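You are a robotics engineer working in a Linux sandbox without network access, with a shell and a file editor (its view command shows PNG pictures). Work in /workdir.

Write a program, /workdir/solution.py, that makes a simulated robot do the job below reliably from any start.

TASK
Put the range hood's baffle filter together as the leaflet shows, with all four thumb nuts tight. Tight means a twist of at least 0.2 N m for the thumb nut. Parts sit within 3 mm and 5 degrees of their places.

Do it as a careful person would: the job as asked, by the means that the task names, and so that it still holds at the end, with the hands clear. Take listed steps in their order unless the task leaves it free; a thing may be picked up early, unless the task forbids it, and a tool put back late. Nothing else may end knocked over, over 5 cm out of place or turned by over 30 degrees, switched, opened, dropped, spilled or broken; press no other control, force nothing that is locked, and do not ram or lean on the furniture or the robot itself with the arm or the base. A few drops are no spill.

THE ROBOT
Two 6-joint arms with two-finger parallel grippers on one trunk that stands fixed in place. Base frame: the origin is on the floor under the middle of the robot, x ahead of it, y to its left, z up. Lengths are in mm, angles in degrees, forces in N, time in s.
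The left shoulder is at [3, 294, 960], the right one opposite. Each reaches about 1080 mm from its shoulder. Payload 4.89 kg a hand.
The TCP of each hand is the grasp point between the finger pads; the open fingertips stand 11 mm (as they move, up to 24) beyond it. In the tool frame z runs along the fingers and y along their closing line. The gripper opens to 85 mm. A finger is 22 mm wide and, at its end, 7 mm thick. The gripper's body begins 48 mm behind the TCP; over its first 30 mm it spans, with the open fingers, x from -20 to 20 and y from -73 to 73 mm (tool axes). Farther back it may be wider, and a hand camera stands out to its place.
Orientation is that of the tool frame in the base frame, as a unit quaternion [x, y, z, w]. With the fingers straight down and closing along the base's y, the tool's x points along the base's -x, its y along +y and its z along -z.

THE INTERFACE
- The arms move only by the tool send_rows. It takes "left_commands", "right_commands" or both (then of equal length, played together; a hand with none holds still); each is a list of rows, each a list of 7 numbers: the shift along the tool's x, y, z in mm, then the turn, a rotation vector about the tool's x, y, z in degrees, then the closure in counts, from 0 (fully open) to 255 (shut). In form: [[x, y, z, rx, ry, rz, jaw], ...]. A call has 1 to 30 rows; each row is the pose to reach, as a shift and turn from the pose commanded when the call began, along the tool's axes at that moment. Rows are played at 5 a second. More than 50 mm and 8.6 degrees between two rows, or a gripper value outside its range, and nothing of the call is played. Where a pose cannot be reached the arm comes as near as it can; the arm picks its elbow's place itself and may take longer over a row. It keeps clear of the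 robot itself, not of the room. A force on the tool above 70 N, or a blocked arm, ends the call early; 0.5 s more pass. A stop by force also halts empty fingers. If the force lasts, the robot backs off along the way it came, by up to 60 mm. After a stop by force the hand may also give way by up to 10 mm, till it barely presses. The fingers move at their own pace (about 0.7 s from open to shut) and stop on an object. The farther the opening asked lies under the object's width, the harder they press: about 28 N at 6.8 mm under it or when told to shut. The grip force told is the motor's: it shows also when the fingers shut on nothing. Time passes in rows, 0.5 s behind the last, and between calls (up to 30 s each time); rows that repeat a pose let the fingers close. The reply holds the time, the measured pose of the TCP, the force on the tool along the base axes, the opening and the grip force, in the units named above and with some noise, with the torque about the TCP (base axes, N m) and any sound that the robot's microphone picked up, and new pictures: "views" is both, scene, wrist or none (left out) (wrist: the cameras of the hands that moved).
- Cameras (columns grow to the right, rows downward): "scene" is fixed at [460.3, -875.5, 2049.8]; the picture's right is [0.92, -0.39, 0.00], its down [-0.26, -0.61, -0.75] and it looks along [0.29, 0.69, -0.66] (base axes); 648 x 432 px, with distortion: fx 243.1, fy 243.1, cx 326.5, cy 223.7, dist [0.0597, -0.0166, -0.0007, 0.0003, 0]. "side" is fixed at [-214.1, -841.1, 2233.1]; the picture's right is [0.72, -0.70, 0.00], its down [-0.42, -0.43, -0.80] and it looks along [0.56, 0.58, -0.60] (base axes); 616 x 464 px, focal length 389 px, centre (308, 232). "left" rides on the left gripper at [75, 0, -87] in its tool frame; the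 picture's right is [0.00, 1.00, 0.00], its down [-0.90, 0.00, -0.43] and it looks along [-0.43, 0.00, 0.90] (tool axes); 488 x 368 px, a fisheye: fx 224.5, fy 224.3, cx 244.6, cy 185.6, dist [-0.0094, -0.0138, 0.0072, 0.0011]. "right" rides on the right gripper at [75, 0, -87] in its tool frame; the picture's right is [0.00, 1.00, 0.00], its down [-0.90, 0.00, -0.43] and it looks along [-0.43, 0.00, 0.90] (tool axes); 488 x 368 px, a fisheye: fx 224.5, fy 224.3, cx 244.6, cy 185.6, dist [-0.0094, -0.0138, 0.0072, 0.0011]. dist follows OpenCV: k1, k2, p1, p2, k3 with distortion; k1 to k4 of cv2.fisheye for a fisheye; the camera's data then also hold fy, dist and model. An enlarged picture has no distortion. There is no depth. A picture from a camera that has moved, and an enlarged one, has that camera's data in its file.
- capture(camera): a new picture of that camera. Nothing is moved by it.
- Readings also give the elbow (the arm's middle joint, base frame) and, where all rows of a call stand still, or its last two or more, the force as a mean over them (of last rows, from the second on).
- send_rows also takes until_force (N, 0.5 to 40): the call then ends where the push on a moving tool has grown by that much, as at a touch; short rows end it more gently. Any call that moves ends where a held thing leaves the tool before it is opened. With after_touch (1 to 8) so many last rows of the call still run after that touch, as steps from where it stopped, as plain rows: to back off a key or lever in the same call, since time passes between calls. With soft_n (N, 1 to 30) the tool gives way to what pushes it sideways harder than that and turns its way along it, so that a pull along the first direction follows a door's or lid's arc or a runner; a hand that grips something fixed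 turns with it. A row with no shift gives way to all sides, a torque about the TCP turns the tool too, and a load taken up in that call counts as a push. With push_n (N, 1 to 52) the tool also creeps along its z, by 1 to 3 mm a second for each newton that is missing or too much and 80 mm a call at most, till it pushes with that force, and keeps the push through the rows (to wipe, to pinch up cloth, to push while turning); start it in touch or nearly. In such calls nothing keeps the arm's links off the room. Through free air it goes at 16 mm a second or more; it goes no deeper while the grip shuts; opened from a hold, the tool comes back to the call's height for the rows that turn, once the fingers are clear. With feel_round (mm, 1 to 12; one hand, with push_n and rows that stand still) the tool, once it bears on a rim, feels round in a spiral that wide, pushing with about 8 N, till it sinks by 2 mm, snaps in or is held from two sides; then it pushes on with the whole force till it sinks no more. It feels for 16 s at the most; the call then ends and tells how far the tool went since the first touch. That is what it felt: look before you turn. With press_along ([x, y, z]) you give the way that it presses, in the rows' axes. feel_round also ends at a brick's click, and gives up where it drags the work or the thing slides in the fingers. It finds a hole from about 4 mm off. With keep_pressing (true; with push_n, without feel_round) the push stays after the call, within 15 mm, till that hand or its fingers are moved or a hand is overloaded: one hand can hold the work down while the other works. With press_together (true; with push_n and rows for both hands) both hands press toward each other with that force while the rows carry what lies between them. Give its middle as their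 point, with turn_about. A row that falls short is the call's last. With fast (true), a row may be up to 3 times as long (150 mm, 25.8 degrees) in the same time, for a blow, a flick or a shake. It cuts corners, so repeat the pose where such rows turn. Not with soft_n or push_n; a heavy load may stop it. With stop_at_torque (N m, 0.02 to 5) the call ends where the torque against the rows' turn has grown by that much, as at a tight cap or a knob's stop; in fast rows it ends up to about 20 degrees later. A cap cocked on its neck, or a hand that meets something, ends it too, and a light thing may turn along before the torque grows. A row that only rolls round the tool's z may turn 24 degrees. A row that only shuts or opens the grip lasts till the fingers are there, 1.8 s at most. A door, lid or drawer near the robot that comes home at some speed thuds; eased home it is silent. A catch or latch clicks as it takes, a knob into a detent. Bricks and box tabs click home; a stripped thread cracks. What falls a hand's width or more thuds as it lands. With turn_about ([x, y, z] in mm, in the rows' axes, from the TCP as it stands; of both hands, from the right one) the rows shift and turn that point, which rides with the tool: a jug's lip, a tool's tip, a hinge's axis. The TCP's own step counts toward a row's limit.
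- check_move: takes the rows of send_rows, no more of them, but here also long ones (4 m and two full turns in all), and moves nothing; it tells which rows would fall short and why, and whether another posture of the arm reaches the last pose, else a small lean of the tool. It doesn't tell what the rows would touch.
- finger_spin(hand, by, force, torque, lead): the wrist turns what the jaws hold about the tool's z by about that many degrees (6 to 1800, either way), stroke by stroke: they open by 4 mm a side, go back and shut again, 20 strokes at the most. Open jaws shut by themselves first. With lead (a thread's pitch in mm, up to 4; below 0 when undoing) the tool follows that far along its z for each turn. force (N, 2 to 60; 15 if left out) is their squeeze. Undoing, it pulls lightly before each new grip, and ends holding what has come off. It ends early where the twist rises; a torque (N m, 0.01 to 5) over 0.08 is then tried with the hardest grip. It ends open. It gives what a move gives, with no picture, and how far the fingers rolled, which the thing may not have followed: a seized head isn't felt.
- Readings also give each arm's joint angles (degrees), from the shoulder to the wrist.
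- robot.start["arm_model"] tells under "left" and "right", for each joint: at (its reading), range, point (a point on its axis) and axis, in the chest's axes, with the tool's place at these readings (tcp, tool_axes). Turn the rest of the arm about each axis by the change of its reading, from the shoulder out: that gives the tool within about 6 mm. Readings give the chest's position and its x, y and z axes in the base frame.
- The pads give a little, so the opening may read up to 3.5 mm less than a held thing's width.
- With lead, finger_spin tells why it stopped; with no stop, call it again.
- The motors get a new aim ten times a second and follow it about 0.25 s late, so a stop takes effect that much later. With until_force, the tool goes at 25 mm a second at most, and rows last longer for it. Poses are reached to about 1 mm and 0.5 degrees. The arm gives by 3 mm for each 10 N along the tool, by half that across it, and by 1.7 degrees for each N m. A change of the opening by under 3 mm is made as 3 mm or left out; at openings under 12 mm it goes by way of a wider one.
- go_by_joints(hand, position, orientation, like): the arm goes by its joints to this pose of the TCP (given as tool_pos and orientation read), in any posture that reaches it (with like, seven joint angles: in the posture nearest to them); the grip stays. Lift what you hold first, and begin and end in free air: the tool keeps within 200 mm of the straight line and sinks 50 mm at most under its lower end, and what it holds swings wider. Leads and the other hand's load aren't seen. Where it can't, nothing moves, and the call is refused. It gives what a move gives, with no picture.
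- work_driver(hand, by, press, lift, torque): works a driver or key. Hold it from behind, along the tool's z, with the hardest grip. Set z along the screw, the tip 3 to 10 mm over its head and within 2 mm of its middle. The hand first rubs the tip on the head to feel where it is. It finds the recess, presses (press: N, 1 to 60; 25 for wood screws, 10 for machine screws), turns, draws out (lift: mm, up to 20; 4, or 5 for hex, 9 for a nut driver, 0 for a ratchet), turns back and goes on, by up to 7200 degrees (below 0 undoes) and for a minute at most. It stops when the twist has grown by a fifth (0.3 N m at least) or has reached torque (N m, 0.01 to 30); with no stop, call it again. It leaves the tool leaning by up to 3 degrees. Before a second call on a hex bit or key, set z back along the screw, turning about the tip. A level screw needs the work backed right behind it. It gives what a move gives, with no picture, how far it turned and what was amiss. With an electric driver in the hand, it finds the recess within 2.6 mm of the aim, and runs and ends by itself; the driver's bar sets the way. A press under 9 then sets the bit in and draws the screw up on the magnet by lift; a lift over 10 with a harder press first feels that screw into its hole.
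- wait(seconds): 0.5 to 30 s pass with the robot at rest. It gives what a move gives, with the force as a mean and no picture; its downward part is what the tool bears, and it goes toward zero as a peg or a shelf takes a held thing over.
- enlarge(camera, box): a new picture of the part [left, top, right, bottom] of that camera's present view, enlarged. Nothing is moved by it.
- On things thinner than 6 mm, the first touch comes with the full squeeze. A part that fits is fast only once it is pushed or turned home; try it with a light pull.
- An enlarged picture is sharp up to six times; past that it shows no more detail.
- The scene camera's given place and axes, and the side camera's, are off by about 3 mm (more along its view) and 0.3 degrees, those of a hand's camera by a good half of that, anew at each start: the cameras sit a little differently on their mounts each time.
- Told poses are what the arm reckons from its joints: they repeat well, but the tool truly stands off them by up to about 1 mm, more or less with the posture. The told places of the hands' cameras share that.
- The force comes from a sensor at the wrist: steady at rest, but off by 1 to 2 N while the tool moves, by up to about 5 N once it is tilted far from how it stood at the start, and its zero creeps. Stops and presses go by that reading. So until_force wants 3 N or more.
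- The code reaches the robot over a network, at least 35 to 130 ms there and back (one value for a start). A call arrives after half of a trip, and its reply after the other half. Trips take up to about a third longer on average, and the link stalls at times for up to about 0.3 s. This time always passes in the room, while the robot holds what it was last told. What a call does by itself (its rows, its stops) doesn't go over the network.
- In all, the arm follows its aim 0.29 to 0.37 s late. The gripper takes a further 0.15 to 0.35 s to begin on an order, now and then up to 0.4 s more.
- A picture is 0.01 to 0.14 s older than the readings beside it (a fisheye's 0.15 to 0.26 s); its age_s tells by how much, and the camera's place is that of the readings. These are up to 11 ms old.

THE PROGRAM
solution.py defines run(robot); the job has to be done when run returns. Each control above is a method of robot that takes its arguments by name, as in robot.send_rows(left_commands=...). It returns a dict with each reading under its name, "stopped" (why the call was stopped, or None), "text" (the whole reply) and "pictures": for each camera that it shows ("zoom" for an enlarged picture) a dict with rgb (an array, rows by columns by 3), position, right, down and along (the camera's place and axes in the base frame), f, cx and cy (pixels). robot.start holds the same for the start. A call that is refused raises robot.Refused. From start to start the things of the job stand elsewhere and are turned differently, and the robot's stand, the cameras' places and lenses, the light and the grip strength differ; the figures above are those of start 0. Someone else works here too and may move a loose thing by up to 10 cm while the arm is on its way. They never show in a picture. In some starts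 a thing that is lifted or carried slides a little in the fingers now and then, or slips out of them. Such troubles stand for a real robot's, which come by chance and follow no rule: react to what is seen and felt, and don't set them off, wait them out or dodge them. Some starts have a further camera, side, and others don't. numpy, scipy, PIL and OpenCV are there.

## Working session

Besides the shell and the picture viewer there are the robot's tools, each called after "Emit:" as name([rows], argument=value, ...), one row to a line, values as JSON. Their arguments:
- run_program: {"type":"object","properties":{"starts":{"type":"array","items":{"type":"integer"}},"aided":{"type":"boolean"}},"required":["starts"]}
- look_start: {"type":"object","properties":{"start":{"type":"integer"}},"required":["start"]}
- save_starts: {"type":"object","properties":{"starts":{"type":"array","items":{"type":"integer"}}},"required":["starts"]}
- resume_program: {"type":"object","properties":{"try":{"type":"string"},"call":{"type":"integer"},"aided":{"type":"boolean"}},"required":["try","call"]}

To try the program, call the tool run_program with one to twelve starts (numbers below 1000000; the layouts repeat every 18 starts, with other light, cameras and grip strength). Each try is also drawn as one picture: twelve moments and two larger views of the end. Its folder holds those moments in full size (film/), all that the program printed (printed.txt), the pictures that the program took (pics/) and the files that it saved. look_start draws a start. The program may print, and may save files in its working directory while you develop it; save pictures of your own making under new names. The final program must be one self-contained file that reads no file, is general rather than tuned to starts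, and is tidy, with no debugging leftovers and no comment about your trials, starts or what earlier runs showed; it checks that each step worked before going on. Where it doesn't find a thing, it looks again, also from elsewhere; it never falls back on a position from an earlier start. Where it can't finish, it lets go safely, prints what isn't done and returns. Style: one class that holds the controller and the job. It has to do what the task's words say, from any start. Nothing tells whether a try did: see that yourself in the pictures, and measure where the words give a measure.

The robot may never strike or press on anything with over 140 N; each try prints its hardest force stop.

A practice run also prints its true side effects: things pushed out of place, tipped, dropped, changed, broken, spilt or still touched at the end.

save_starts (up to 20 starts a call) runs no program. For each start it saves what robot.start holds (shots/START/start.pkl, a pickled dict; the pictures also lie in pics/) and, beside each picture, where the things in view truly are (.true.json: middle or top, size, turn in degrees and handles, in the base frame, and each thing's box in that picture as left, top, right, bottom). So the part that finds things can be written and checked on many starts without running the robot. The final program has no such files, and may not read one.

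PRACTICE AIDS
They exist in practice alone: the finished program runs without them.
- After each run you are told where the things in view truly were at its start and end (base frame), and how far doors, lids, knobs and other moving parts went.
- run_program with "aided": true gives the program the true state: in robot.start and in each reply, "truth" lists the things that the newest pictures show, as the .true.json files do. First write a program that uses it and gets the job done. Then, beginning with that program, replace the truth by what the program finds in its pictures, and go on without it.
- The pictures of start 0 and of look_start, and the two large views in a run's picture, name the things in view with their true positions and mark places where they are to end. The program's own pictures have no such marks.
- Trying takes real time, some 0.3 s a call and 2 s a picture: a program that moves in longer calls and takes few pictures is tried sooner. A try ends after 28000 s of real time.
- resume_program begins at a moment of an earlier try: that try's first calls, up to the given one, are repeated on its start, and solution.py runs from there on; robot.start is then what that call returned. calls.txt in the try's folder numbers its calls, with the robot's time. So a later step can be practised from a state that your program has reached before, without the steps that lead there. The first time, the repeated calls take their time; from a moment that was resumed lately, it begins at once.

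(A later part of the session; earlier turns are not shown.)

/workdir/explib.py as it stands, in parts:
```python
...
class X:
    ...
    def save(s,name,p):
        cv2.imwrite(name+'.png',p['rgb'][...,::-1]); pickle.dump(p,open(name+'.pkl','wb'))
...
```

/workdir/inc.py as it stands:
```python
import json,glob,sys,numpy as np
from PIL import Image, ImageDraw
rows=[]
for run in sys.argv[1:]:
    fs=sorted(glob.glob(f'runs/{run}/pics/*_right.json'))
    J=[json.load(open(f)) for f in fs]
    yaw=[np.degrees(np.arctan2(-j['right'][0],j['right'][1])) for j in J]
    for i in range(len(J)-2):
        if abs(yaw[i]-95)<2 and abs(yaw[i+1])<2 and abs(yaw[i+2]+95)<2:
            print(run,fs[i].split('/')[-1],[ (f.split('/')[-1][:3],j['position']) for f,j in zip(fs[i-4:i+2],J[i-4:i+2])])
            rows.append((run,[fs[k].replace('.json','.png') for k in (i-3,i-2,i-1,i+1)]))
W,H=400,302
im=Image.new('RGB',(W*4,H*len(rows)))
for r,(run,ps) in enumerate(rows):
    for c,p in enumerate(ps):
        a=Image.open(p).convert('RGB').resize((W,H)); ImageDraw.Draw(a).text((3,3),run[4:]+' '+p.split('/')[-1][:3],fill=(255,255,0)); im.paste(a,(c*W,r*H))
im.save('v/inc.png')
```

Emit:
run_program(starts=[400,401,402,403,404,405,406,407,408,409,410,411])

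```text
start 400: the program ran to its end; ended at 1405 s after 525 calls; force stops 0; side effects: none; picture: runs/043_start400/film.png
truly, at the start (base frame, mm): filter frame middle [863.0, -177.0, 763.0], turned -90.0 degrees; grease trough middle [905.0, 155.0, 747.0], turned 117.0 degrees; grease trough middle [695.0, 59.0, 747.0], turned -87.0 degrees; grease trough middle [691.0, 137.0, 747.0], turned -80.0 degrees; grease trough middle [890.0, -5.0, 747.0], turned -88.0 degrees; grease trough middle [970.0, 69.0, 747.0], turned -91.0 degrees; baffle cover middle [716.0, -374.0, 747.0], turned -95.0 degrees; baffle cover middle [708.0, -456.0, 747.0], turned -84.0 degrees; baffle cover middle [886.0, -381.0, 747.0], turned -88.0 degrees; baffle cover middle [909.0, -459.0, 747.0], turned -84.0 degrees; clamp bar middle [748.0, -129.0, 744.0], turned -91.0 degrees; clamp bar middle [666.0, -176.0, 744.0], turned 92.0 degrees; thumb nut middle [1050.0, -478.0, 748.0], turned 41.0 degrees; thumb nut middle [933.0, -586.0, 748.0], turned 132.0 degrees; thumb nut middle [802.0, -577.0, 748.0], turned 117.0 degrees; thumb nut middle [634.0, -518.0, 748.0], turned -150.0 degrees
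truly, at the end (base frame, mm): filter frame middle [836.0, -182.0, 763.0], turned -79.0 degrees; grease trough middle [820.0, -92.0, 752.0], turned 100.0 degrees; grease trough middle [853.0, -273.0, 752.0], turned -79.0 degrees; grease trough middle [844.0, -228.0, 752.0], turned -79.0 degrees; grease trough middle [835.0, -182.0, 752.0], turned -79.0 degrees; grease trough middle [828.0, -137.0, 752.0], turned -80.0 degrees; baffle cover middle [833.0, -159.0, 759.0], turned -80.0 degrees; baffle cover middle [848.0, -250.0, 759.0], turned -80.0 degrees; baffle cover middle [824.0, -114.0, 759.0], turned -80.0 degrees; baffle cover middle [840.0, -204.0, 759.0], turned -80.0 degrees; clamp bar middle [903.0, -171.0, 771.0], turned -80.0 degrees; clamp bar middle [769.0, -196.0, 771.0], turned 101.0 degrees; thumb nut middle [925.0, -291.0, 783.0], turned 1.0 degrees; thumb nut middle [747.0, -74.0, 783.0], turned 94.0 degrees; thumb nut middle [792.0, -315.0, 783.0], turned 93.0 degrees; thumb nut middle [881.0, -50.0, 783.0], turned -175.0 degrees
A thumb nut is on its seat, tightened to 0.42 N m.
A thumb nut is on its seat, tightened to 0.42 N m.
A thumb nut is on its seat, tightened to 0.42 N m.
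A thumb nut is on its seat, tightened to 0.42 N m.
The filter is put together, and all four nuts are tight.

start 401: the program ran to its end; ended at 1410 s after 525 calls; force stops 0; side effects: none; picture: runs/043_start401/film.png
truly, at the start (base frame, mm): filter frame middle [847.0, -175.0, 763.0], turned -89.0 degrees; grease trough middle [724.0, -2.0, 747.0], turned -87.0 degrees; grease trough middle [710.0, 62.0, 747.0], turned -92.0 degrees; grease trough middle [704.0, 133.0, 747.0], turned -98.0 degrees; grease trough middle [959.0, 98.0, 747.0], turned -179.0 degrees; grease trough middle [865.0, 110.0, 747.0], turned 24.0 degrees; baffle cover middle [776.0, -377.0, 747.0], turned -89.0 degrees; baffle cover middle [780.0, -454.0, 747.0], turned -88.0 degrees; baffle cover middle [805.0, -529.0, 747.0], turned 85.0 degrees; baffle cover middle [993.0, -497.0, 747.0], turned 58.0 degrees; clamp bar middle [620.0, -198.0, 744.0], turned -90.0 degrees; clamp bar middle [692.0, -204.0, 744.0], turned -100.0 degrees; thumb nut middle [667.0, -409.0, 748.0], turned 170.0 degrees; thumb nut middle [974.0, -378.0, 748.0], turned -93.0 degrees; thumb nut middle [642.0, -526.0, 748.0], turned -37.0 degrees; thumb nut middle [819.0, -590.0, 748.0], turned 7.0 degrees
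truly, at the end (base frame, mm): filter frame middle [830.0, -179.0, 763.0], turned -83.0 degrees; grease trough middle [842.0, -270.0, 752.0], turned -82.0 degrees; grease trough middle [835.0, -225.0, 752.0], turned -82.0 degrees; grease trough middle [829.0, -178.0, 752.0], turned -83.0 degrees; grease trough middle [818.0, -87.0, 752.0], turned 97.0 degrees; grease trough middle [824.0, -133.0, 752.0], turned 97.0 degrees; baffle cover middle [821.0, -111.0, 759.0], turned -83.0 degrees; baffle cover middle [827.0, -156.0, 759.0], turned -83.0 degrees; baffle cover middle [833.0, -201.0, 759.0], turned 97.0 degrees; baffle cover middle [838.0, -247.0, 759.0], turned 97.0 degrees; clamp bar middle [897.0, -170.0, 771.0], turned -83.0 degrees; clamp bar middle [761.0, -189.0, 771.0], turned -83.0 degrees; thumb nut middle [778.0, -309.0, 783.0], turned 145.0 degrees; thumb nut middle [881.0, -49.0, 783.0], turned -126.0 degrees; thumb nut middle [746.0, -66.0, 783.0], turned -65.0 degrees; thumb nut middle [913.0, -291.0, 783.0], turned -6.0 degrees
A thumb nut is on its seat, tightened to 0.42 N m.
A thumb nut is on its seat, tightened to 0.42 N m.
A thumb nut is on its seat, tightened to 0.42 N m.
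A thumb nut is on its seat, tightened to 0.42 N m.
The filter is put together, and all four nuts are tight.

start 402: the program ran to its end; ended at 1455 s after 540 calls; force stops 0; side effects: none; picture: runs/043_start402/film.png
truly, at the start (base frame, mm): filter frame middle [874.0, -135.0, 763.0], turned -89.0 degrees; grease trough middle [710.0, 45.0, 747.0], turned -89.0 degrees; grease trough middle [682.0, 117.0, 747.0], turned -101.0 degrees; grease trough middle [689.0, 222.0, 747.0], turned 78.0 degrees; grease trough middle [894.0, 51.0, 747.0], turned -86.0 degrees; grease trough middle [1017.0, 149.0, 747.0], turned 83.0 degrees; baffle cover middle [722.0, -325.0, 747.0], turned -91.0 degrees; baffle cover middle [717.0, -385.0, 747.0], turned -85.0 degrees; baffle cover middle [890.0, -325.0, 747.0], turned -88.0 degrees; baffle cover middle [943.0, -401.0, 747.0], turned -106.0 degrees; clamp bar middle [623.0, -135.0, 744.0], turned -88.0 degrees; clamp bar middle [735.0, -150.0, 744.0], turned -86.0 degrees; thumb nut middle [700.0, -448.0, 748.0], turned -10.0 degrees; thumb nut middle [628.0, -527.0, 748.0], turned 112.0 degrees; thumb nut middle [819.0, -446.0, 748.0], turned 129.0 degrees; thumb nut middle [605.0, -354.0, 748.0], turned 23.0 degrees
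truly, at the end (base frame, mm): filter frame middle [830.0, -150.0, 763.0], turned -73.0 degrees; grease trough middle [857.0, -239.0, 752.0], turned -73.0 degrees; grease trough middle [844.0, -194.0, 752.0], turned -73.0 degrees; grease trough middle [830.0, -150.0, 752.0], turned 107.0 degrees; grease trough middle [818.0, -106.0, 752.0], turned -73.0 degrees; grease trough middle [805.0, -62.0, 752.0], turned 107.0 degrees; baffle cover middle [850.0, -216.0, 759.0], turned -73.0 degrees; baffle cover middle [838.0, -172.0, 759.0], turned -74.0 degrees; baffle cover middle [811.0, -84.0, 759.0], turned -74.0 degrees; baffle cover middle [825.0, -128.0, 759.0], turned -74.0 degrees; clamp bar middle [896.0, -132.0, 771.0], turned -74.0 degrees; clamp bar middle [765.0, -171.0, 771.0], turned -73.0 degrees; thumb nut middle [730.0, -53.0, 783.0], turned -39.0 degrees; thumb nut middle [931.0, -248.0, 783.0], turned 96.0 degrees; cross handle middle [685.0, -605.0, 754.0], turned -90.0 degrees; red index cap middle [660.0, -680.0, 747.0], turned -90.0 degrees
A thumb nut is on its seat, tightened to 0.3 N m.
A thumb nut is on its seat, tightened to 0.3 N m.
A thumb nut is on its seat, tightened to 0.3 N m.
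A thumb nut is on its seat, tightened to 0.3 N m.
The filter is put together, and all four nuts are tight.

start 403: the program ran to its end; ended at 1384 s after 515 calls; force stops 0; side effects: none; picture: runs/043_start403/film.png
truly, at the start (base frame, mm): filter frame middle [849.0, -189.0, 763.0], turned -85.0 degrees; grease trough middle [719.0, -6.0, 747.0], turned -89.0 degrees; grease trough middle [747.0, 75.0, 747.0], turned -93.0 degrees; grease trough middle [698.0, 175.0, 747.0], turned -87.0 degrees; grease trough middle [915.0, 20.0, 747.0], turned -85.0 degrees; grease trough middle [928.0, 139.0, 747.0], turned 155.0 degrees; baffle cover middle [700.0, -379.0, 747.0], turned -93.0 degrees; baffle cover middle [646.0, -519.0, 747.0], turned 174.0 degrees; baffle cover middle [875.0, -376.0, 747.0], turned -84.0 degrees; baffle cover middle [877.0, -440.0, 747.0], turned -88.0 degrees; clamp bar middle [629.0, -192.0, 744.0], turned -93.0 degrees; clamp bar middle [707.0, -194.0, 744.0], turned -80.0 degrees; thumb nut middle [954.0, -567.0, 748.0], turned 80.0 degrees; thumb nut middle [844.0, -523.0, 748.0], turned 21.0 degrees; thumb nut middle [924.0, -494.0, 748.0], turned 129.0 degrees; thumb nut middle [723.0, -478.0, 748.0], turned -101.0 degrees
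truly, at the end (base frame, mm): filter frame middle [836.0, -194.0, 763.0], turned -81.0 degrees; grease trough middle [850.0, -286.0, 752.0], turned -81.0 degrees; grease trough middle [843.0, -240.0, 752.0], turned -81.0 degrees; grease trough middle [837.0, -194.0, 752.0], turned -81.0 degrees; grease trough middle [830.0, -149.0, 752.0], turned -81.0 degrees; grease trough middle [824.0, -103.0, 752.0], turned 98.0 degrees; baffle cover middle [833.0, -171.0, 759.0], turned -81.0 degrees; baffle cover middle [847.0, -262.0, 759.0], turned 98.0 degrees; baffle cover middle [827.0, -126.0, 759.0], turned -82.0 degrees; baffle cover middle [840.0, -217.0, 759.0], turned -82.0 degrees; clamp bar middle [904.0, -183.0, 771.0], turned -81.0 degrees; clamp bar middle [769.0, -205.0, 771.0], turned -81.0 degrees; thumb nut middle [922.0, -305.0, 783.0], turned 38.0 degrees; thumb nut middle [751.0, -83.0, 783.0], turned -6.0 degrees; thumb nut middle [787.0, -326.0, 783.0], turned 104.0 degrees; thumb nut middle [885.0, -63.0, 783.0], turned -128.0 degrees
A thumb nut is on its seat, tightened to 0.42 N m.
A thumb nut is on its seat, tightened to 0.42 N m.
A thumb nut is on its seat, tightened to 0.42 N m.
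A thumb nut is on its seat, tightened to 0.42 N m.
The filter is put together, and all four nuts are tight.

start 404: the program ran to its end; ended at 1415 s after 518 calls; force stops 0; side effects: none; picture: runs/043_start404/film.png
truly, at the start (base frame, mm): filter frame middle [817.0, -149.0, 763.0], turned -91.0 degrees; grease trough middle [683.0, 47.0, 747.0], turned -98.0 degrees; grease trough middle [710.0, 112.0, 747.0], turned -92.0 degrees; grease trough middle [889.0, 178.0, 747.0], turned 78.0 degrees; grease trough middle [861.0, 36.0, 747.0], turned -84.0 degrees; grease trough middle [890.0, 105.0, 747.0], turned -93.0 degrees; baffle cover middle [719.0, -322.0, 747.0], turned -89.0 degrees; baffle cover middle [748.0, -426.0, 747.0], turned -100.0 degrees; baffle cover middle [915.0, -333.0, 747.0], turned -94.0 degrees; baffle cover middle [974.0, -418.0, 747.0], turned -103.0 degrees; clamp bar middle [638.0, -133.0, 744.0], turned -87.0 degrees; clamp bar middle [701.0, -143.0, 744.0], turned -88.0 degrees; thumb nut middle [636.0, -397.0, 748.0], turned 88.0 degrees; thumb nut middle [735.0, -506.0, 748.0], turned 124.0 degrees; thumb nut middle [792.0, -535.0, 748.0], turned -55.0 degrees; thumb nut middle [861.0, -497.0, 748.0], turned -96.0 degrees
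truly, at the end (base frame, mm): filter frame middle [806.0, -150.0, 763.0], turned -89.0 degrees; grease trough middle [807.0, -195.0, 752.0], turned -89.0 degrees; grease trough middle [809.0, -242.0, 752.0], turned -89.0 degrees; grease trough middle [805.0, -58.0, 752.0], turned 91.0 degrees; grease trough middle [806.0, -150.0, 752.0], turned -89.0 degrees; grease trough middle [805.0, -104.0, 752.0], turned -89.0 degrees; baffle cover middle [806.0, -126.0, 759.0], turned -89.0 degrees; baffle cover middle [806.0, -172.0, 759.0], turned -89.0 degrees; baffle cover middle [806.0, -80.0, 759.0], turned -89.0 degrees; baffle cover middle [808.0, -218.0, 759.0], turned -89.0 degrees; clamp bar middle [737.0, -152.0, 771.0], turned -89.0 degrees; clamp bar middle [875.0, -148.0, 771.0], turned -89.0 degrees; thumb nut middle [872.0, -26.0, 783.0], turned 53.0 degrees; thumb nut middle [741.0, -274.0, 783.0], turned 92.0 degrees; thumb nut middle [736.0, -29.0, 783.0], turned -89.0 degrees; thumb nut middle [877.0, -271.0, 783.0], turned -101.0 degrees
A thumb nut is on its seat, tightened to 0.42 N m.
A thumb nut is on its seat, tightened to 0.42 N m.
A thumb nut is on its seat, tightened to 0.42 N m.
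A thumb nut is on its seat, tightened to 0.42 N m.
The filter is put together, and all four nuts are tight.

start 405: the program ran to its end; ended at 1332 s after 514 calls; force stops 0; side effects: none; picture: runs/043_start405/film.png
truly, at the start (base frame, mm): filter frame middle [823.0, -190.0, 763.0], turned 97.0 degrees; grease trough middle [691.0, -7.0, 747.0], turned -90.0 degrees; grease trough middle [768.0, 53.0, 747.0], turned -91.0 degrees; grease trough middle [698.0, 167.0, 747.0], turned 54.0 degrees; grease trough middle [890.0, -5.0, 747.0], turned -88.0 degrees; grease trough middle [969.0, 136.0, 747.0], turned 47.0 degrees; baffle cover middle [710.0, -375.0, 747.0], turned -91.0 degrees; baffle cover middle [693.0, -436.0, 747.0], turned -85.0 degrees; baffle cover middle [883.0, -373.0, 747.0], turned -90.0 degrees; baffle cover middle [886.0, -435.0, 747.0], turned -93.0 degrees; clamp bar middle [616.0, -182.0, 744.0], turned -88.0 degrees; clamp bar middle [695.0, -207.0, 744.0], turned -93.0 degrees; thumb nut middle [867.0, -578.0, 748.0], turned 6.0 degrees; thumb nut middle [976.0, -496.0, 748.0], turned -79.0 degrees; thumb nut middle [874.0, -501.0, 748.0], turned 160.0 degrees; thumb nut middle [621.0, -556.0, 748.0], turned 65.0 degrees
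truly, at the end (base frame, mm): filter frame middle [821.0, -190.0, 763.0], turned 96.0 degrees; grease trough middle [831.0, -281.0, 752.0], turned -83.0 degrees; grease trough middle [826.0, -236.0, 752.0], turned -84.0 degrees; grease trough middle [815.0, -144.0, 752.0], turned 96.0 degrees; grease trough middle [820.0, -190.0, 752.0], turned -84.0 degrees; grease trough middle [811.0, -98.0, 752.0], turned 97.0 degrees; baffle cover middle [823.0, -212.0, 759.0], turned -84.0 degrees; baffle cover middle [828.0, -258.0, 759.0], turned -84.0 degrees; baffle cover middle [813.0, -121.0, 759.0], turned -84.0 degrees; baffle cover middle [818.0, -167.0, 759.0], turned -84.0 degrees; clamp bar middle [888.0, -182.0, 771.0], turned -84.0 degrees; clamp bar middle [753.0, -197.0, 771.0], turned -84.0 degrees; thumb nut middle [740.0, -76.0, 783.0], turned 24.0 degrees; thumb nut middle [902.0, -304.0, 783.0], turned -83.0 degrees; thumb nut middle [875.0, -61.0, 783.0], turned 133.0 degrees; thumb nut middle [767.0, -319.0, 783.0], turned 37.0 degrees
A thumb nut is on its seat, tightened to 0.42 N m.
A thumb nut is on its seat, tightened to 0.42 N m.
A thumb nut is on its seat, tightened to 0.42 N m.
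A thumb nut is on its seat, tightened to 0.36 N m.
The filter is put together, and all four nuts are tight.

start 406: the program ran to its end; ended at 1401 s after 527 calls; force stops 0; side effects: none; picture: runs/043_start406/film.png
truly, at the start (base frame, mm): filter frame middle [817.0, -190.0, 763.0], turned -89.0 degrees; grease trough middle [716.0, 0.0, 747.0], turned -96.0 degrees; grease trough middle [712.0, 74.0, 747.0], turned -88.0 degrees; grease trough middle [660.0, 180.0, 747.0], turned -41.0 degrees; grease trough middle [890.0, -5.0, 747.0], turned -88.0 degrees; grease trough middle [894.0, 97.0, 747.0], turned 66.0 degrees; baffle cover middle [720.0, -387.0, 747.0], turned -79.0 degrees; baffle cover middle [687.0, -516.0, 747.0], turned -154.0 degrees; baffle cover middle [890.0, -375.0, 747.0], turned -88.0 degrees; baffle cover middle [907.0, -525.0, 747.0], turned -11.0 degrees; clamp bar middle [619.0, -199.0, 744.0], turned -86.0 degrees; clamp bar middle [697.0, -196.0, 744.0], turned -92.0 degrees; thumb nut middle [831.0, -547.0, 748.0], turned -171.0 degrees; thumb nut middle [839.0, -604.0, 748.0], turned -162.0 degrees; thumb nut middle [992.0, -500.0, 748.0], turned -36.0 degrees; thumb nut middle [1065.0, -413.0, 748.0], turned 127.0 degrees
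truly, at the end (base frame, mm): filter frame middle [813.0, -190.0, 763.0], turned -90.0 degrees; grease trough middle [813.0, -282.0, 752.0], turned -90.0 degrees; grease trough middle [813.0, -145.0, 752.0], turned -90.0 degrees; grease trough middle [812.0, -190.0, 752.0], turned -90.0 degrees; grease trough middle [813.0, -236.0, 752.0], turned -90.0 degrees; grease trough middle [813.0, -98.0, 752.0], turned 90.0 degrees; baffle cover middle [813.0, -167.0, 759.0], turned -90.0 degrees; baffle cover middle [813.0, -213.0, 759.0], turned -90.0 degrees; baffle cover middle [813.0, -121.0, 759.0], turned -90.0 degrees; baffle cover middle [812.0, -259.0, 759.0], turned -90.0 degrees; clamp bar middle [881.0, -190.0, 771.0], turned -90.0 degrees; clamp bar middle [745.0, -191.0, 771.0], turned -90.0 degrees; thumb nut middle [881.0, -68.0, 783.0], turned 170.0 degrees; thumb nut middle [745.0, -313.0, 783.0], turned 164.0 degrees; thumb nut middle [745.0, -68.0, 783.0], turned -70.0 degrees; thumb nut middle [881.0, -313.0, 783.0], turned 77.0 degrees
A thumb nut is on its seat, tightened to 0.42 N m.
A thumb nut is on its seat, tightened to 0.42 N m.
A thumb nut is on its seat, tightened to 0.42 N m.
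A thumb nut is on its seat, tightened to 0.42 N m.
The filter is put together, and all four nuts are tight.

start 407: the program ran to its end; ended at 1478 s after 542 calls; force stops 0; side effects: none; picture: runs/043_start407/film.png
truly, at the start (base frame, mm): filter frame middle [804.0, -193.0, 763.0], turned -85.0 degrees; grease trough middle [696.0, -4.0, 747.0], turned -88.0 degrees; grease trough middle [740.0, 89.0, 747.0], turned -96.0 degrees; grease trough middle [742.0, 182.0, 747.0], turned -104.0 degrees; grease trough middle [893.0, -7.0, 747.0], turned -93.0 degrees; grease trough middle [979.0, 127.0, 747.0], turned 106.0 degrees; baffle cover middle [710.0, -375.0, 747.0], turned -91.0 degrees; baffle cover middle [758.0, -487.0, 747.0], turned -84.0 degrees; baffle cover middle [898.0, -382.0, 747.0], turned -97.0 degrees; baffle cover middle [950.0, -507.0, 747.0], turned 85.0 degrees; clamp bar middle [654.0, -194.0, 744.0], turned -92.0 degrees; clamp bar middle [601.0, -232.0, 744.0], turned -93.0 degrees; thumb nut middle [634.0, -435.0, 748.0], turned -112.0 degrees; thumb nut middle [852.0, -587.0, 748.0], turned -25.0 degrees; thumb nut middle [729.0, -564.0, 748.0], turned 75.0 degrees; thumb nut middle [1069.0, -565.0, 748.0], turned 76.0 degrees
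truly, at the end (base frame, mm): filter frame middle [801.0, -193.0, 763.0], turned -85.0 degrees; grease trough middle [809.0, -285.0, 752.0], turned -85.0 degrees; grease trough middle [805.0, -239.0, 752.0], turned -85.0 degrees; grease trough middle [797.0, -147.0, 752.0], turned -85.0 degrees; grease trough middle [801.0, -193.0, 752.0], turned -85.0 degrees; grease trough middle [793.0, -101.0, 752.0], turned 95.0 degrees; baffle cover middle [796.0, -123.0, 759.0], turned -85.0 degrees; baffle cover middle [803.0, -216.0, 759.0], turned -85.0 degrees; baffle cover middle [800.0, -169.0, 759.0], turned -85.0 degrees; baffle cover middle [808.0, -262.0, 759.0], turned 95.0 degrees; clamp bar middle [733.0, -198.0, 771.0], turned -85.0 degrees; clamp bar middle [869.0, -187.0, 771.0], turned -85.0 degrees; thumb nut middle [859.0, -65.0, 783.0], turned -139.0 degrees; thumb nut middle [723.0, -77.0, 783.0], turned -23.0 degrees; thumb nut middle [744.0, -321.0, 783.0], turned 46.0 degrees; thumb nut middle [879.0, -309.0, 783.0], turned 30.0 degrees
A cover is not where it should be; looking for it.
A thumb nut is on its seat, tightened to 0.42 N m.
A thumb nut is on its seat, tightened to 0.42 N m.
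A thumb nut is on its seat, tightened to 0.42 N m.
A thumb nut is on its seat, tightened to 0.42 N m.
The filter is put together, and all four nuts are tight.

start 408: the program ran to its end; ended at 1371 s after 519 calls; force stops 0; side effects: none; picture: runs/043_start408/film.png
truly, at the start (base frame, mm): filter frame middle [823.0, -187.0, 763.0], turned -91.0 degrees; grease trough middle [710.0, -5.0, 747.0], turned -89.0 degrees; grease trough middle [710.0, 62.0, 747.0], turned -92.0 degrees; grease trough middle [700.0, 151.0, 747.0], turned -84.0 degrees; grease trough middle [907.0, -3.0, 747.0], turned -100.0 degrees; grease trough middle [919.0, 106.0, 747.0], turned 96.0 degrees; baffle cover middle [640.0, -309.0, 747.0], turned -180.0 degrees; baffle cover middle [702.0, -432.0, 747.0], turned -94.0 degrees; baffle cover middle [905.0, -385.0, 747.0], turned -88.0 degrees; baffle cover middle [890.0, -469.0, 747.0], turned -85.0 degrees; clamp bar middle [609.0, -60.0, 744.0], turned -92.0 degrees; clamp bar middle [698.0, -187.0, 744.0], turned -88.0 degrees; thumb nut middle [715.0, -492.0, 748.0], turned -134.0 degrees; thumb nut middle [936.0, -532.0, 748.0], turned -85.0 degrees; thumb nut middle [727.0, -359.0, 748.0], turned -5.0 degrees; thumb nut middle [1033.0, -488.0, 748.0], turned -64.0 degrees
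truly, at the end (base frame, mm): filter frame middle [820.0, -187.0, 763.0], turned -91.0 degrees; grease trough middle [818.0, -280.0, 752.0], turned -91.0 degrees; grease trough middle [819.0, -234.0, 752.0], turned -91.0 degrees; grease trough middle [819.0, -188.0, 752.0], turned -91.0 degrees; grease trough middle [820.0, -142.0, 752.0], turned -91.0 degrees; grease trough middle [821.0, -95.0, 752.0], turned 89.0 degrees; baffle cover middle [819.0, -256.0, 759.0], turned -90.0 degrees; baffle cover middle [820.0, -164.0, 759.0], turned -91.0 degrees; baffle cover middle [821.0, -118.0, 759.0], turned -91.0 degrees; baffle cover middle [819.0, -210.0, 759.0], turned -91.0 degrees; clamp bar middle [887.0, -188.0, 771.0], turned -91.0 degrees; clamp bar middle [752.0, -187.0, 771.0], turned -90.0 degrees; thumb nut middle [750.0, -309.0, 783.0], turned -170.0 degrees; thumb nut middle [753.0, -64.0, 783.0], turned -120.0 degrees; thumb nut middle [889.0, -66.0, 783.0], turned -40.0 degrees; thumb nut middle [886.0, -311.0, 783.0], turned -114.0 degrees
A thumb nut is on its seat, tightened to 0.42 N m.
A thumb nut is on its seat, tightened to 0.42 N m.
A thumb nut is on its seat, tightened to 0.42 N m.
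A thumb nut is on its seat, tightened to 0.42 N m.
The filter is put together, and all four nuts are tight.

start 409: the program ran to its end; ended at 1360 s after 507 calls; force stops 0; side effects: none; picture: runs/043_start409/film.png
truly, at the start (base frame, mm): filter frame middle [858.0, -179.0, 763.0], turned -94.0 degrees; grease trough middle [710.0, -5.0, 747.0], turned -89.0 degrees; grease trough middle [889.0, 32.0, 747.0], turned 69.0 degrees; grease trough middle [700.0, 199.0, 747.0], turned -80.0 degrees; grease trough middle [916.0, 189.0, 747.0], turned -106.0 degrees; grease trough middle [737.0, 116.0, 747.0], turned 89.0 degrees; baffle cover middle [692.0, -375.0, 747.0], turned -86.0 degrees; baffle cover middle [695.0, -522.0, 747.0], turned -4.0 degrees; baffle cover middle [861.0, -372.0, 747.0], turned -85.0 degrees; baffle cover middle [901.0, -443.0, 747.0], turned -93.0 degrees; clamp bar middle [635.0, -178.0, 744.0], turned -85.0 degrees; clamp bar middle [692.0, -202.0, 744.0], turned -86.0 degrees; thumb nut middle [637.0, -506.0, 748.0], turned -177.0 degrees; thumb nut middle [883.0, -518.0, 748.0], turned -149.0 degrees; thumb nut middle [817.0, -563.0, 748.0], turned -127.0 degrees; thumb nut middle [943.0, -594.0, 748.0], turned -114.0 degrees
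truly, at the end (base frame, mm): filter frame middle [830.0, -185.0, 763.0], turned -84.0 degrees; grease trough middle [841.0, -277.0, 752.0], turned -83.0 degrees; grease trough middle [830.0, -185.0, 752.0], turned 96.0 degrees; grease trough middle [826.0, -140.0, 752.0], turned -84.0 degrees; grease trough middle [821.0, -93.0, 752.0], turned -84.0 degrees; grease trough middle [836.0, -231.0, 752.0], turned 96.0 degrees; baffle cover middle [832.0, -208.0, 759.0], turned -84.0 degrees; baffle cover middle [838.0, -253.0, 759.0], turned 96.0 degrees; baffle cover middle [823.0, -116.0, 759.0], turned -84.0 degrees; baffle cover middle [828.0, -161.0, 759.0], turned -84.0 degrees; clamp bar middle [898.0, -179.0, 771.0], turned -84.0 degrees; clamp bar middle [762.0, -194.0, 771.0], turned -84.0 degrees; thumb nut middle [776.0, -314.0, 783.0], turned 155.0 degrees; thumb nut middle [884.0, -56.0, 783.0], turned -177.0 degrees; thumb nut middle [749.0, -71.0, 783.0], turned -156.0 degrees; thumb nut middle [911.0, -299.0, 783.0], turned -143.0 degrees
A thumb nut is on its seat, tightened to 0.42 N m.
A thumb nut is on its seat, tightened to 0.42 N m.
A thumb nut is on its seat, tightened to 0.42 N m.
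A thumb nut is on its seat, tightened to 0.42 N m.
The filter is put together, and all four nuts are tight.

start 410: the program ran to its end; ended at 1415 s after 525 calls; force stops 0; side effects: none; picture: runs/043_start410/film.png
truly, at the start (base frame, mm): filter frame middle [840.0, -190.0, 763.0], turned -80.0 degrees; grease trough middle [685.0, -1.0, 747.0], turned -95.0 degrees; grease trough middle [678.0, 66.0, 747.0], turned -92.0 degrees; grease trough middle [685.0, 191.0, 747.0], turned -86.0 degrees; grease trough middle [934.0, 148.0, 747.0], turned -70.0 degrees; grease trough middle [878.0, 0.0, 747.0], turned -93.0 degrees; baffle cover middle [689.0, -379.0, 747.0], turned -92.0 degrees; baffle cover middle [709.0, -485.0, 747.0], turned 137.0 degrees; baffle cover middle [897.0, -376.0, 747.0], turned -91.0 degrees; baffle cover middle [961.0, -455.0, 747.0], turned -67.0 degrees; clamp bar middle [649.0, -186.0, 744.0], turned -95.0 degrees; clamp bar middle [701.0, -175.0, 744.0], turned -88.0 degrees; thumb nut middle [848.0, -579.0, 748.0], turned 87.0 degrees; thumb nut middle [827.0, -497.0, 748.0], turned -53.0 degrees; thumb nut middle [746.0, -590.0, 748.0], turned 10.0 degrees; thumb nut middle [902.0, -564.0, 748.0], turned -143.0 degrees
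truly, at the end (base frame, mm): filter frame middle [836.0, -189.0, 763.0], turned -80.0 degrees; grease trough middle [851.0, -280.0, 752.0], turned -80.0 degrees; grease trough middle [843.0, -235.0, 752.0], turned -80.0 degrees; grease trough middle [827.0, -145.0, 752.0], turned -80.0 degrees; grease trough middle [820.0, -99.0, 752.0], turned -81.0 degrees; grease trough middle [835.0, -189.0, 752.0], turned -80.0 degrees; baffle cover middle [831.0, -166.0, 759.0], turned -80.0 degrees; baffle cover middle [847.0, -258.0, 759.0], turned 99.0 degrees; baffle cover middle [824.0, -120.0, 759.0], turned -80.0 degrees; baffle cover middle [839.0, -211.0, 759.0], turned -80.0 degrees; clamp bar middle [902.0, -178.0, 771.0], turned -80.0 degrees; clamp bar middle [769.0, -201.0, 771.0], turned -80.0 degrees; thumb nut middle [748.0, -80.0, 783.0], turned 84.0 degrees; thumb nut middle [882.0, -57.0, 783.0], turned -75.0 degrees; thumb nut middle [789.0, -321.0, 783.0], turned -11.0 degrees; thumb nut middle [923.0, -299.0, 783.0], turned -107.0 degrees
A cover is not where it should be; looking for it.
A thumb nut is on its seat, tightened to 0.36 N m.
A thumb nut is on its seat, tightened to 0.36 N m.
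A thumb nut is on its seat, tightened to 0.36 N m.
A thumb nut is on its seat, tightened to 0.3 N m.
The filter is put together, and all four nuts are tight.

start 411: the program ran to its end; ended at 1339 s after 513 calls; force stops 0; side effects: none; picture: runs/043_start411/film.png
truly, at the start (base frame, mm): filter frame middle [820.0, -181.0, 763.0], turned -92.0 degrees; grease trough middle [684.0, -8.0, 747.0], turned -89.0 degrees; grease trough middle [719.0, 150.0, 747.0], turned -162.0 degrees; grease trough middle [935.0, 168.0, 747.0], turned 98.0 degrees; grease trough middle [890.0, -5.0, 747.0], turned -88.0 degrees; grease trough middle [954.0, 62.0, 747.0], turned -100.0 degrees; baffle cover middle [720.0, -385.0, 747.0], turned -92.0 degrees; baffle cover middle [679.0, -446.0, 747.0], turned -94.0 degrees; baffle cover middle [671.0, -521.0, 747.0], turned -76.0 degrees; baffle cover middle [856.0, -485.0, 747.0], turned -85.0 degrees; clamp bar middle [632.0, -198.0, 744.0], turned -86.0 degrees; clamp bar middle [694.0, -203.0, 744.0], turned -90.0 degrees; thumb nut middle [758.0, -594.0, 748.0], turned -135.0 degrees; thumb nut middle [937.0, -543.0, 748.0], turned -178.0 degrees; thumb nut middle [693.0, -593.0, 748.0], turned 83.0 degrees; thumb nut middle [921.0, -403.0, 748.0], turned 122.0 degrees
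truly, at the end (base frame, mm): filter frame middle [810.0, -182.0, 763.0], turned -92.0 degrees; grease trough middle [808.0, -274.0, 752.0], turned -92.0 degrees; grease trough middle [810.0, -182.0, 752.0], turned -92.0 degrees; grease trough middle [814.0, -90.0, 752.0], turned 88.0 degrees; grease trough middle [809.0, -228.0, 752.0], turned -92.0 degrees; grease trough middle [812.0, -136.0, 752.0], turned -92.0 degrees; baffle cover middle [813.0, -113.0, 759.0], turned -92.0 degrees; baffle cover middle [812.0, -158.0, 759.0], turned -92.0 degrees; baffle cover middle [809.0, -250.0, 759.0], turned -92.0 degrees; baffle cover middle [810.0, -204.0, 759.0], turned -92.0 degrees; clamp bar middle [879.0, -183.0, 771.0], turned -92.0 degrees; clamp bar middle [742.0, -180.0, 771.0], turned -92.0 degrees; thumb nut middle [747.0, -57.0, 783.0], turned -156.0 degrees; thumb nut middle [738.0, -302.0, 783.0], turned 146.0 degrees; thumb nut middle [874.0, -307.0, 783.0], turned 61.0 degrees; thumb nut middle [883.0, -62.0, 783.0], turned 101.0 degrees
A thumb nut is on its seat, tightened to 0.42 N m.
A thumb nut is on its seat, tightened to 0.42 N m.
A thumb nut is on its seat, tightened to 0.42 N m.
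A thumb nut is on its seat, tightened to 0.42 N m.
The filter is put together, and all four nuts are tight.
```

View /workdir/runs/043_start402/film.png

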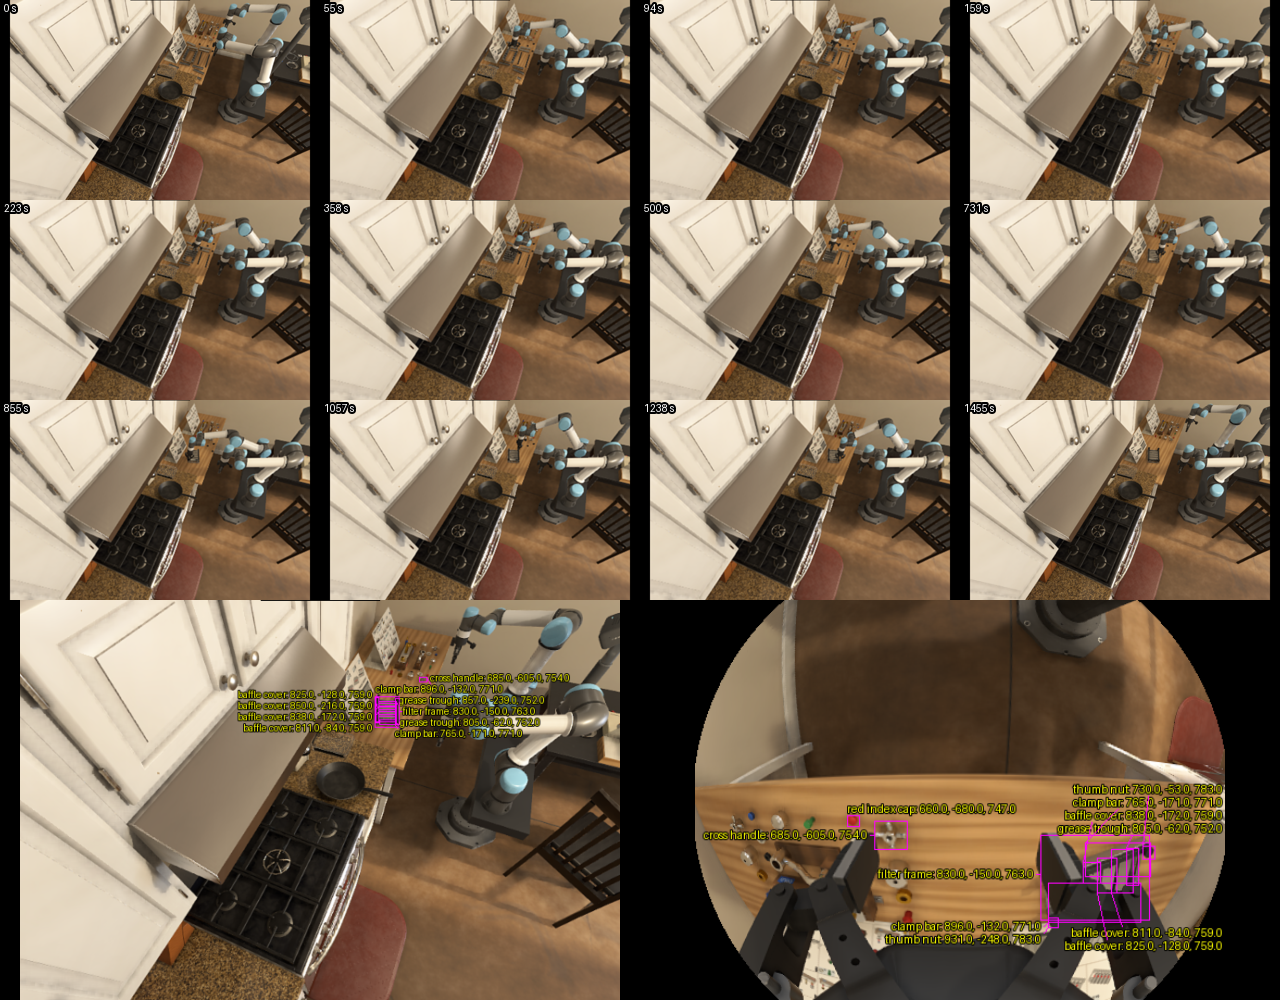

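```bash
cd /workdir && ls runs/043_start402 runs/043_start402/film; ls runs/043_start402/pics | tail -8; tail -12 runs/043_start402/calls.txt | cut -c1-220
python3 inc.py 043_start407 043_start410
cat > chk3.py <<'EOF'
import numpy as np
R={
400:"836 -182 -79;820 -92 100,853 -273 -79,844 -228 -79,835 -182 -79,828 -137 -80;833 -159 -80,848 -250 -80,824 -114 -80,840 -204 -80;903 -171 -80,769 -196 101;925 -291,747 -74,792 -315,881 -50",
401:"830 -179 -83;842 -270 -82,835 -225 -82,829 -178 -83,818 -87 97,824 -133 97;821 -111 -83,827 -156 -83,833 -201 97,838 -247 97;897 -170 -83,761 -189 -83;778 -309,881 -49,746 -66,913 -291",
402:"830 -150 -73;857 -239 -73,844 -194 -73,830 -150 107,818 -106 -73,805 -62 107;850 -216 -73,838 -172 -74,811 -84 -74,825 -128 -74;896 -132 -74,765 -171 -73;730 -53,931 -248",
403:"836 -194 -81;850 -286 -81,843 -240 -81,837 -194 -81,830 -149 -81,824 -103 98;833 -171 -81,847 -262 98,827 -126 -82,840 -217 -82;904 -183 -81,769 -205 -81;922 -305,751 -83,787 -326,885 -63",
404:"806 -150 -89;807 -195 -89,809 -242 -89,805 -58 91,806 -150 -89,805 -104 -89;806 -126 -89,806 -172 -89,806 -80 -89,808 -218 -89;737 -152 -89,875 -148 -89;872 -26,741 -274,736 -29,877 -271",
405:"821 -190 96;831 -281 -83,826 -236 -84,815 -144 96,820 -190 -84,811 -98 97;823 -212 -84,828 -258 -84,813 -121 -84,818 -167 -84;888 -182 -84,753 -197 -84;740 -76,902 -304,875 -61,767 -319",
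406:"813 -190 -90;813 -282 -90,813 -145 -90,812 -190 -90,813 -236 -90,813 -98 90;813 -167 -90,813 -213 -90,813 -121 -90,812 -259 -90;881 -190 -90,745 -191 -90;881 -68,745 -313,745 -68,881 -313",
407:"801 -193 -85;809 -285 -85,805 -239 -85,797 -147 -85,801 -193 -85,793 -101 95;796 -123 -85,803 -216 -85,800 -169 -85,808 -262 95;733 -198 -85,869 -187 -85;859 -65,723 -77,744 -321,879 -309",
408:"820 -187 -91;818 -280 -91,819 -234 -91,819 -188 -91,820 -142 -91,821 -95 89;819 -256 -90,820 -164 -91,821 -118 -91,819 -210 -91;887 -188 -91,752 -187 -90;750 -309,753 -64,889 -66,886 -311",
409:"830 -185 -84;841 -277 -83,830 -185 96,826 -140 -84,821 -93 -84,836 -231 96;832 -208 -84,838 -253 96,823 -116 -84,828 -161 -84;898 -179 -84,762 -194 -84;776 -314,884 -56,749 -71,911 -299",
410:"836 -189 -80;851 -280 -80,843 -235 -80,827 -145 -80,820 -99 -81,835 -189 -80;831 -166 -80,847 -258 99,824 -120 -80,839 -211 -80;902 -178 -80,769 -201 -80;748 -80,882 -57,789 -321,923 -299",
411:"810 -182 -92;808 -274 -92,810 -182 -92,814 -90 88,809 -228 -92,812 -136 -92;813 -113 -92,812 -158 -92,809 -250 -92,810 -204 -92;879 -183 -92,742 -180 -92;747 -57,738 -302,874 -307,883 -62"}
S=[[(0,y) for y in(-92,-46,0,46,92)],[(0,y) for y in(69,23,-23,-69)],[(-68,0),(68,0)],[(x,y) for x in(-68,68) for y in(-123,123)]]
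for k,v in R.items():
    g=[[list(map(float,p.split())) for p in q.split(',')] for q in v.split(';')]
    f=g[0][0]; a=np.radians((f[2]+90+90)%180-90); M=np.array([[np.cos(a),-np.sin(a)],[np.sin(a),np.cos(a)]])
    out=[];n=[]
    for parts,seats in zip(g[1:],S):
        d=np.linalg.norm(((np.array(parts)[:,:2]-f[:2])@M)[:,None]-np.array(seats),axis=-1)
        n.append(len(set(d.argmin(1))))
        out.append(round(float(d.min(1).max()),1))
    ang=max(abs((p[2]-f[2]+90)%180-90) for q in g[1:4] for p in q)
    print(k,'seats filled',n,'worst mm (trough, cover, bar, nut)',out,'worst deg',ang)
EOF
python3 chk3.py
```

```text
runs/043_start402:
calls.txt
film
film.png
pics
printed.txt
solution.py

runs/043_start402/film:
00_0s.png
01_55s.png
02_94s.png
03_159s.png
04_223s.png
05_358s.png
06_500s.png
07_731s.png
08_855s.png
09_1057s.png
10_1238s.png
11_1455s.png
540_right.json
540_right.png
541_right.json
541_right.png
542_right.json
542_right.png
599_right.json
599_right.png
529 1426.2 s send_rows
530 1427.1 s send_rows
531 1431.7 s send_rows
532 1433.2 s send_rows
533 1434.7 s send_rows
534 1440.2 s send_rows
535 1441.2 s send_rows
536 1444.5 s send_rows
537 1445.4 s send_rows
538 1448.3 s send_rows
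539 1451.1 s send_rows
540 1455.0 s send_rows
043_start407 279_right.json [('273', [874.7, -500.4, 877.0]), ('275', [874.7, -500.7, 856.0]), ('276', [875.1, -500.8, 919.8]), ('277', [727.0, -408.5, 919.8]), ('279', [842.8, -527.7, 996.7]), ('280', [739.6, -433.0, 996.6])]
043_start410 207_right.json [('199', [611.5, -373.5, 950.8]), ('202', [613.0, -376.6, 877.5]), ('204', [613.6, -376.4, 856.0]), ('205', [613.4, -376.0, 916.7]), ('207', [695.9, -474.0, 997.1]), ('208', [592.6, -380.4, 996.6])]
400 seats filled [5, 4, 2, 4] worst mm (trough, cover, bar, nut) [1.6, 1.5, 2.0, 2.4] worst deg 1.0
401 seats filled [5, 4, 2, 4] worst mm (trough, cover, bar, nut) [1.4, 0.9, 2.3, 1.9] worst deg 1.0
402 seats filled [5, 4, 2, 2] worst mm (trough, cover, bar, nut) [1.9, 1.7, 2.1, 1.2] worst deg 1.0
403 seats filled [5, 4, 2, 4] worst mm (trough, cover, bar, nut) [2.4, 1.8, 0.9, 1.6] worst deg 1.0
404 seats filled [5, 4, 2, 4] worst mm (trough, cover, bar, nut) [1.4, 1.6, 1.3, 1.2] worst deg 0.0
405 seats filled [5, 4, 2, 4] worst mm (trough, cover, bar, nut) [1.2, 1.0, 1.1, 1.3] worst deg 1.0
406 seats filled [5, 4, 2, 4] worst mm (trough, cover, bar, nut) [1.0, 1.0, 1.0, 1.0] worst deg 0.0
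407 seats filled [5, 4, 2, 4] worst mm (trough, cover, bar, nut) [0.4, 1.6, 1.0, 1.1] worst deg 0.0
408 seats filled [5, 4, 2, 4] worst mm (trough, cover, bar, nut) [1.4, 0.6, 1.2, 1.6] worst deg 1.0
409 seats filled [5, 4, 2, 4] worst mm (trough, cover, bar, nut) [1.5, 1.2, 1.9, 1.3] worst deg 1.0
410 seats filled [5, 4, 2, 4] worst mm (trough, cover, bar, nut) [1.6, 1.4, 1.3, 1.7] worst deg 1.0
411 seats filled [5, 4, 2, 4] worst mm (trough, cover, bar, nut) [1.2, 1.7, 1.7, 0.9] worst deg 0.0
```

```bash
cd /workdir && ls runs/043_start402/pics/*.png | tail -12 && python3 - <<'EOF'
import glob
from PIL import Image, ImageDraw
fs=sorted(glob.glob('runs/043_start402/pics/*_right.png'))[-8:]
im=Image.new('RGB',(488*4,368*2))
for i,f in enumerate(fs):
    a=Image.open(f).convert('RGB'); ImageDraw.Draw(a).text((3,3),f.split('/')[-1],fill=(255,255,0)); im.paste(a,((i%4)*488,(i//4)*368))
im.save('v/end402.png')
EOF
```

```text
runs/043_start402/pics/473_right.png
runs/043_start402/pics/474_right.png
runs/043_start402/pics/475_right.png
runs/043_start402/pics/476_right.png
runs/043_start402/pics/534_right.png
runs/043_start402/pics/535_right.png
runs/043_start402/pics/537_right.png
runs/043_start402/pics/539_right.png
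runs/043_start402/pics/540_right.png
runs/043_start402/pics/541_right.png
runs/043_start402/pics/542_right.png
runs/043_start402/pics/599_right.png
```

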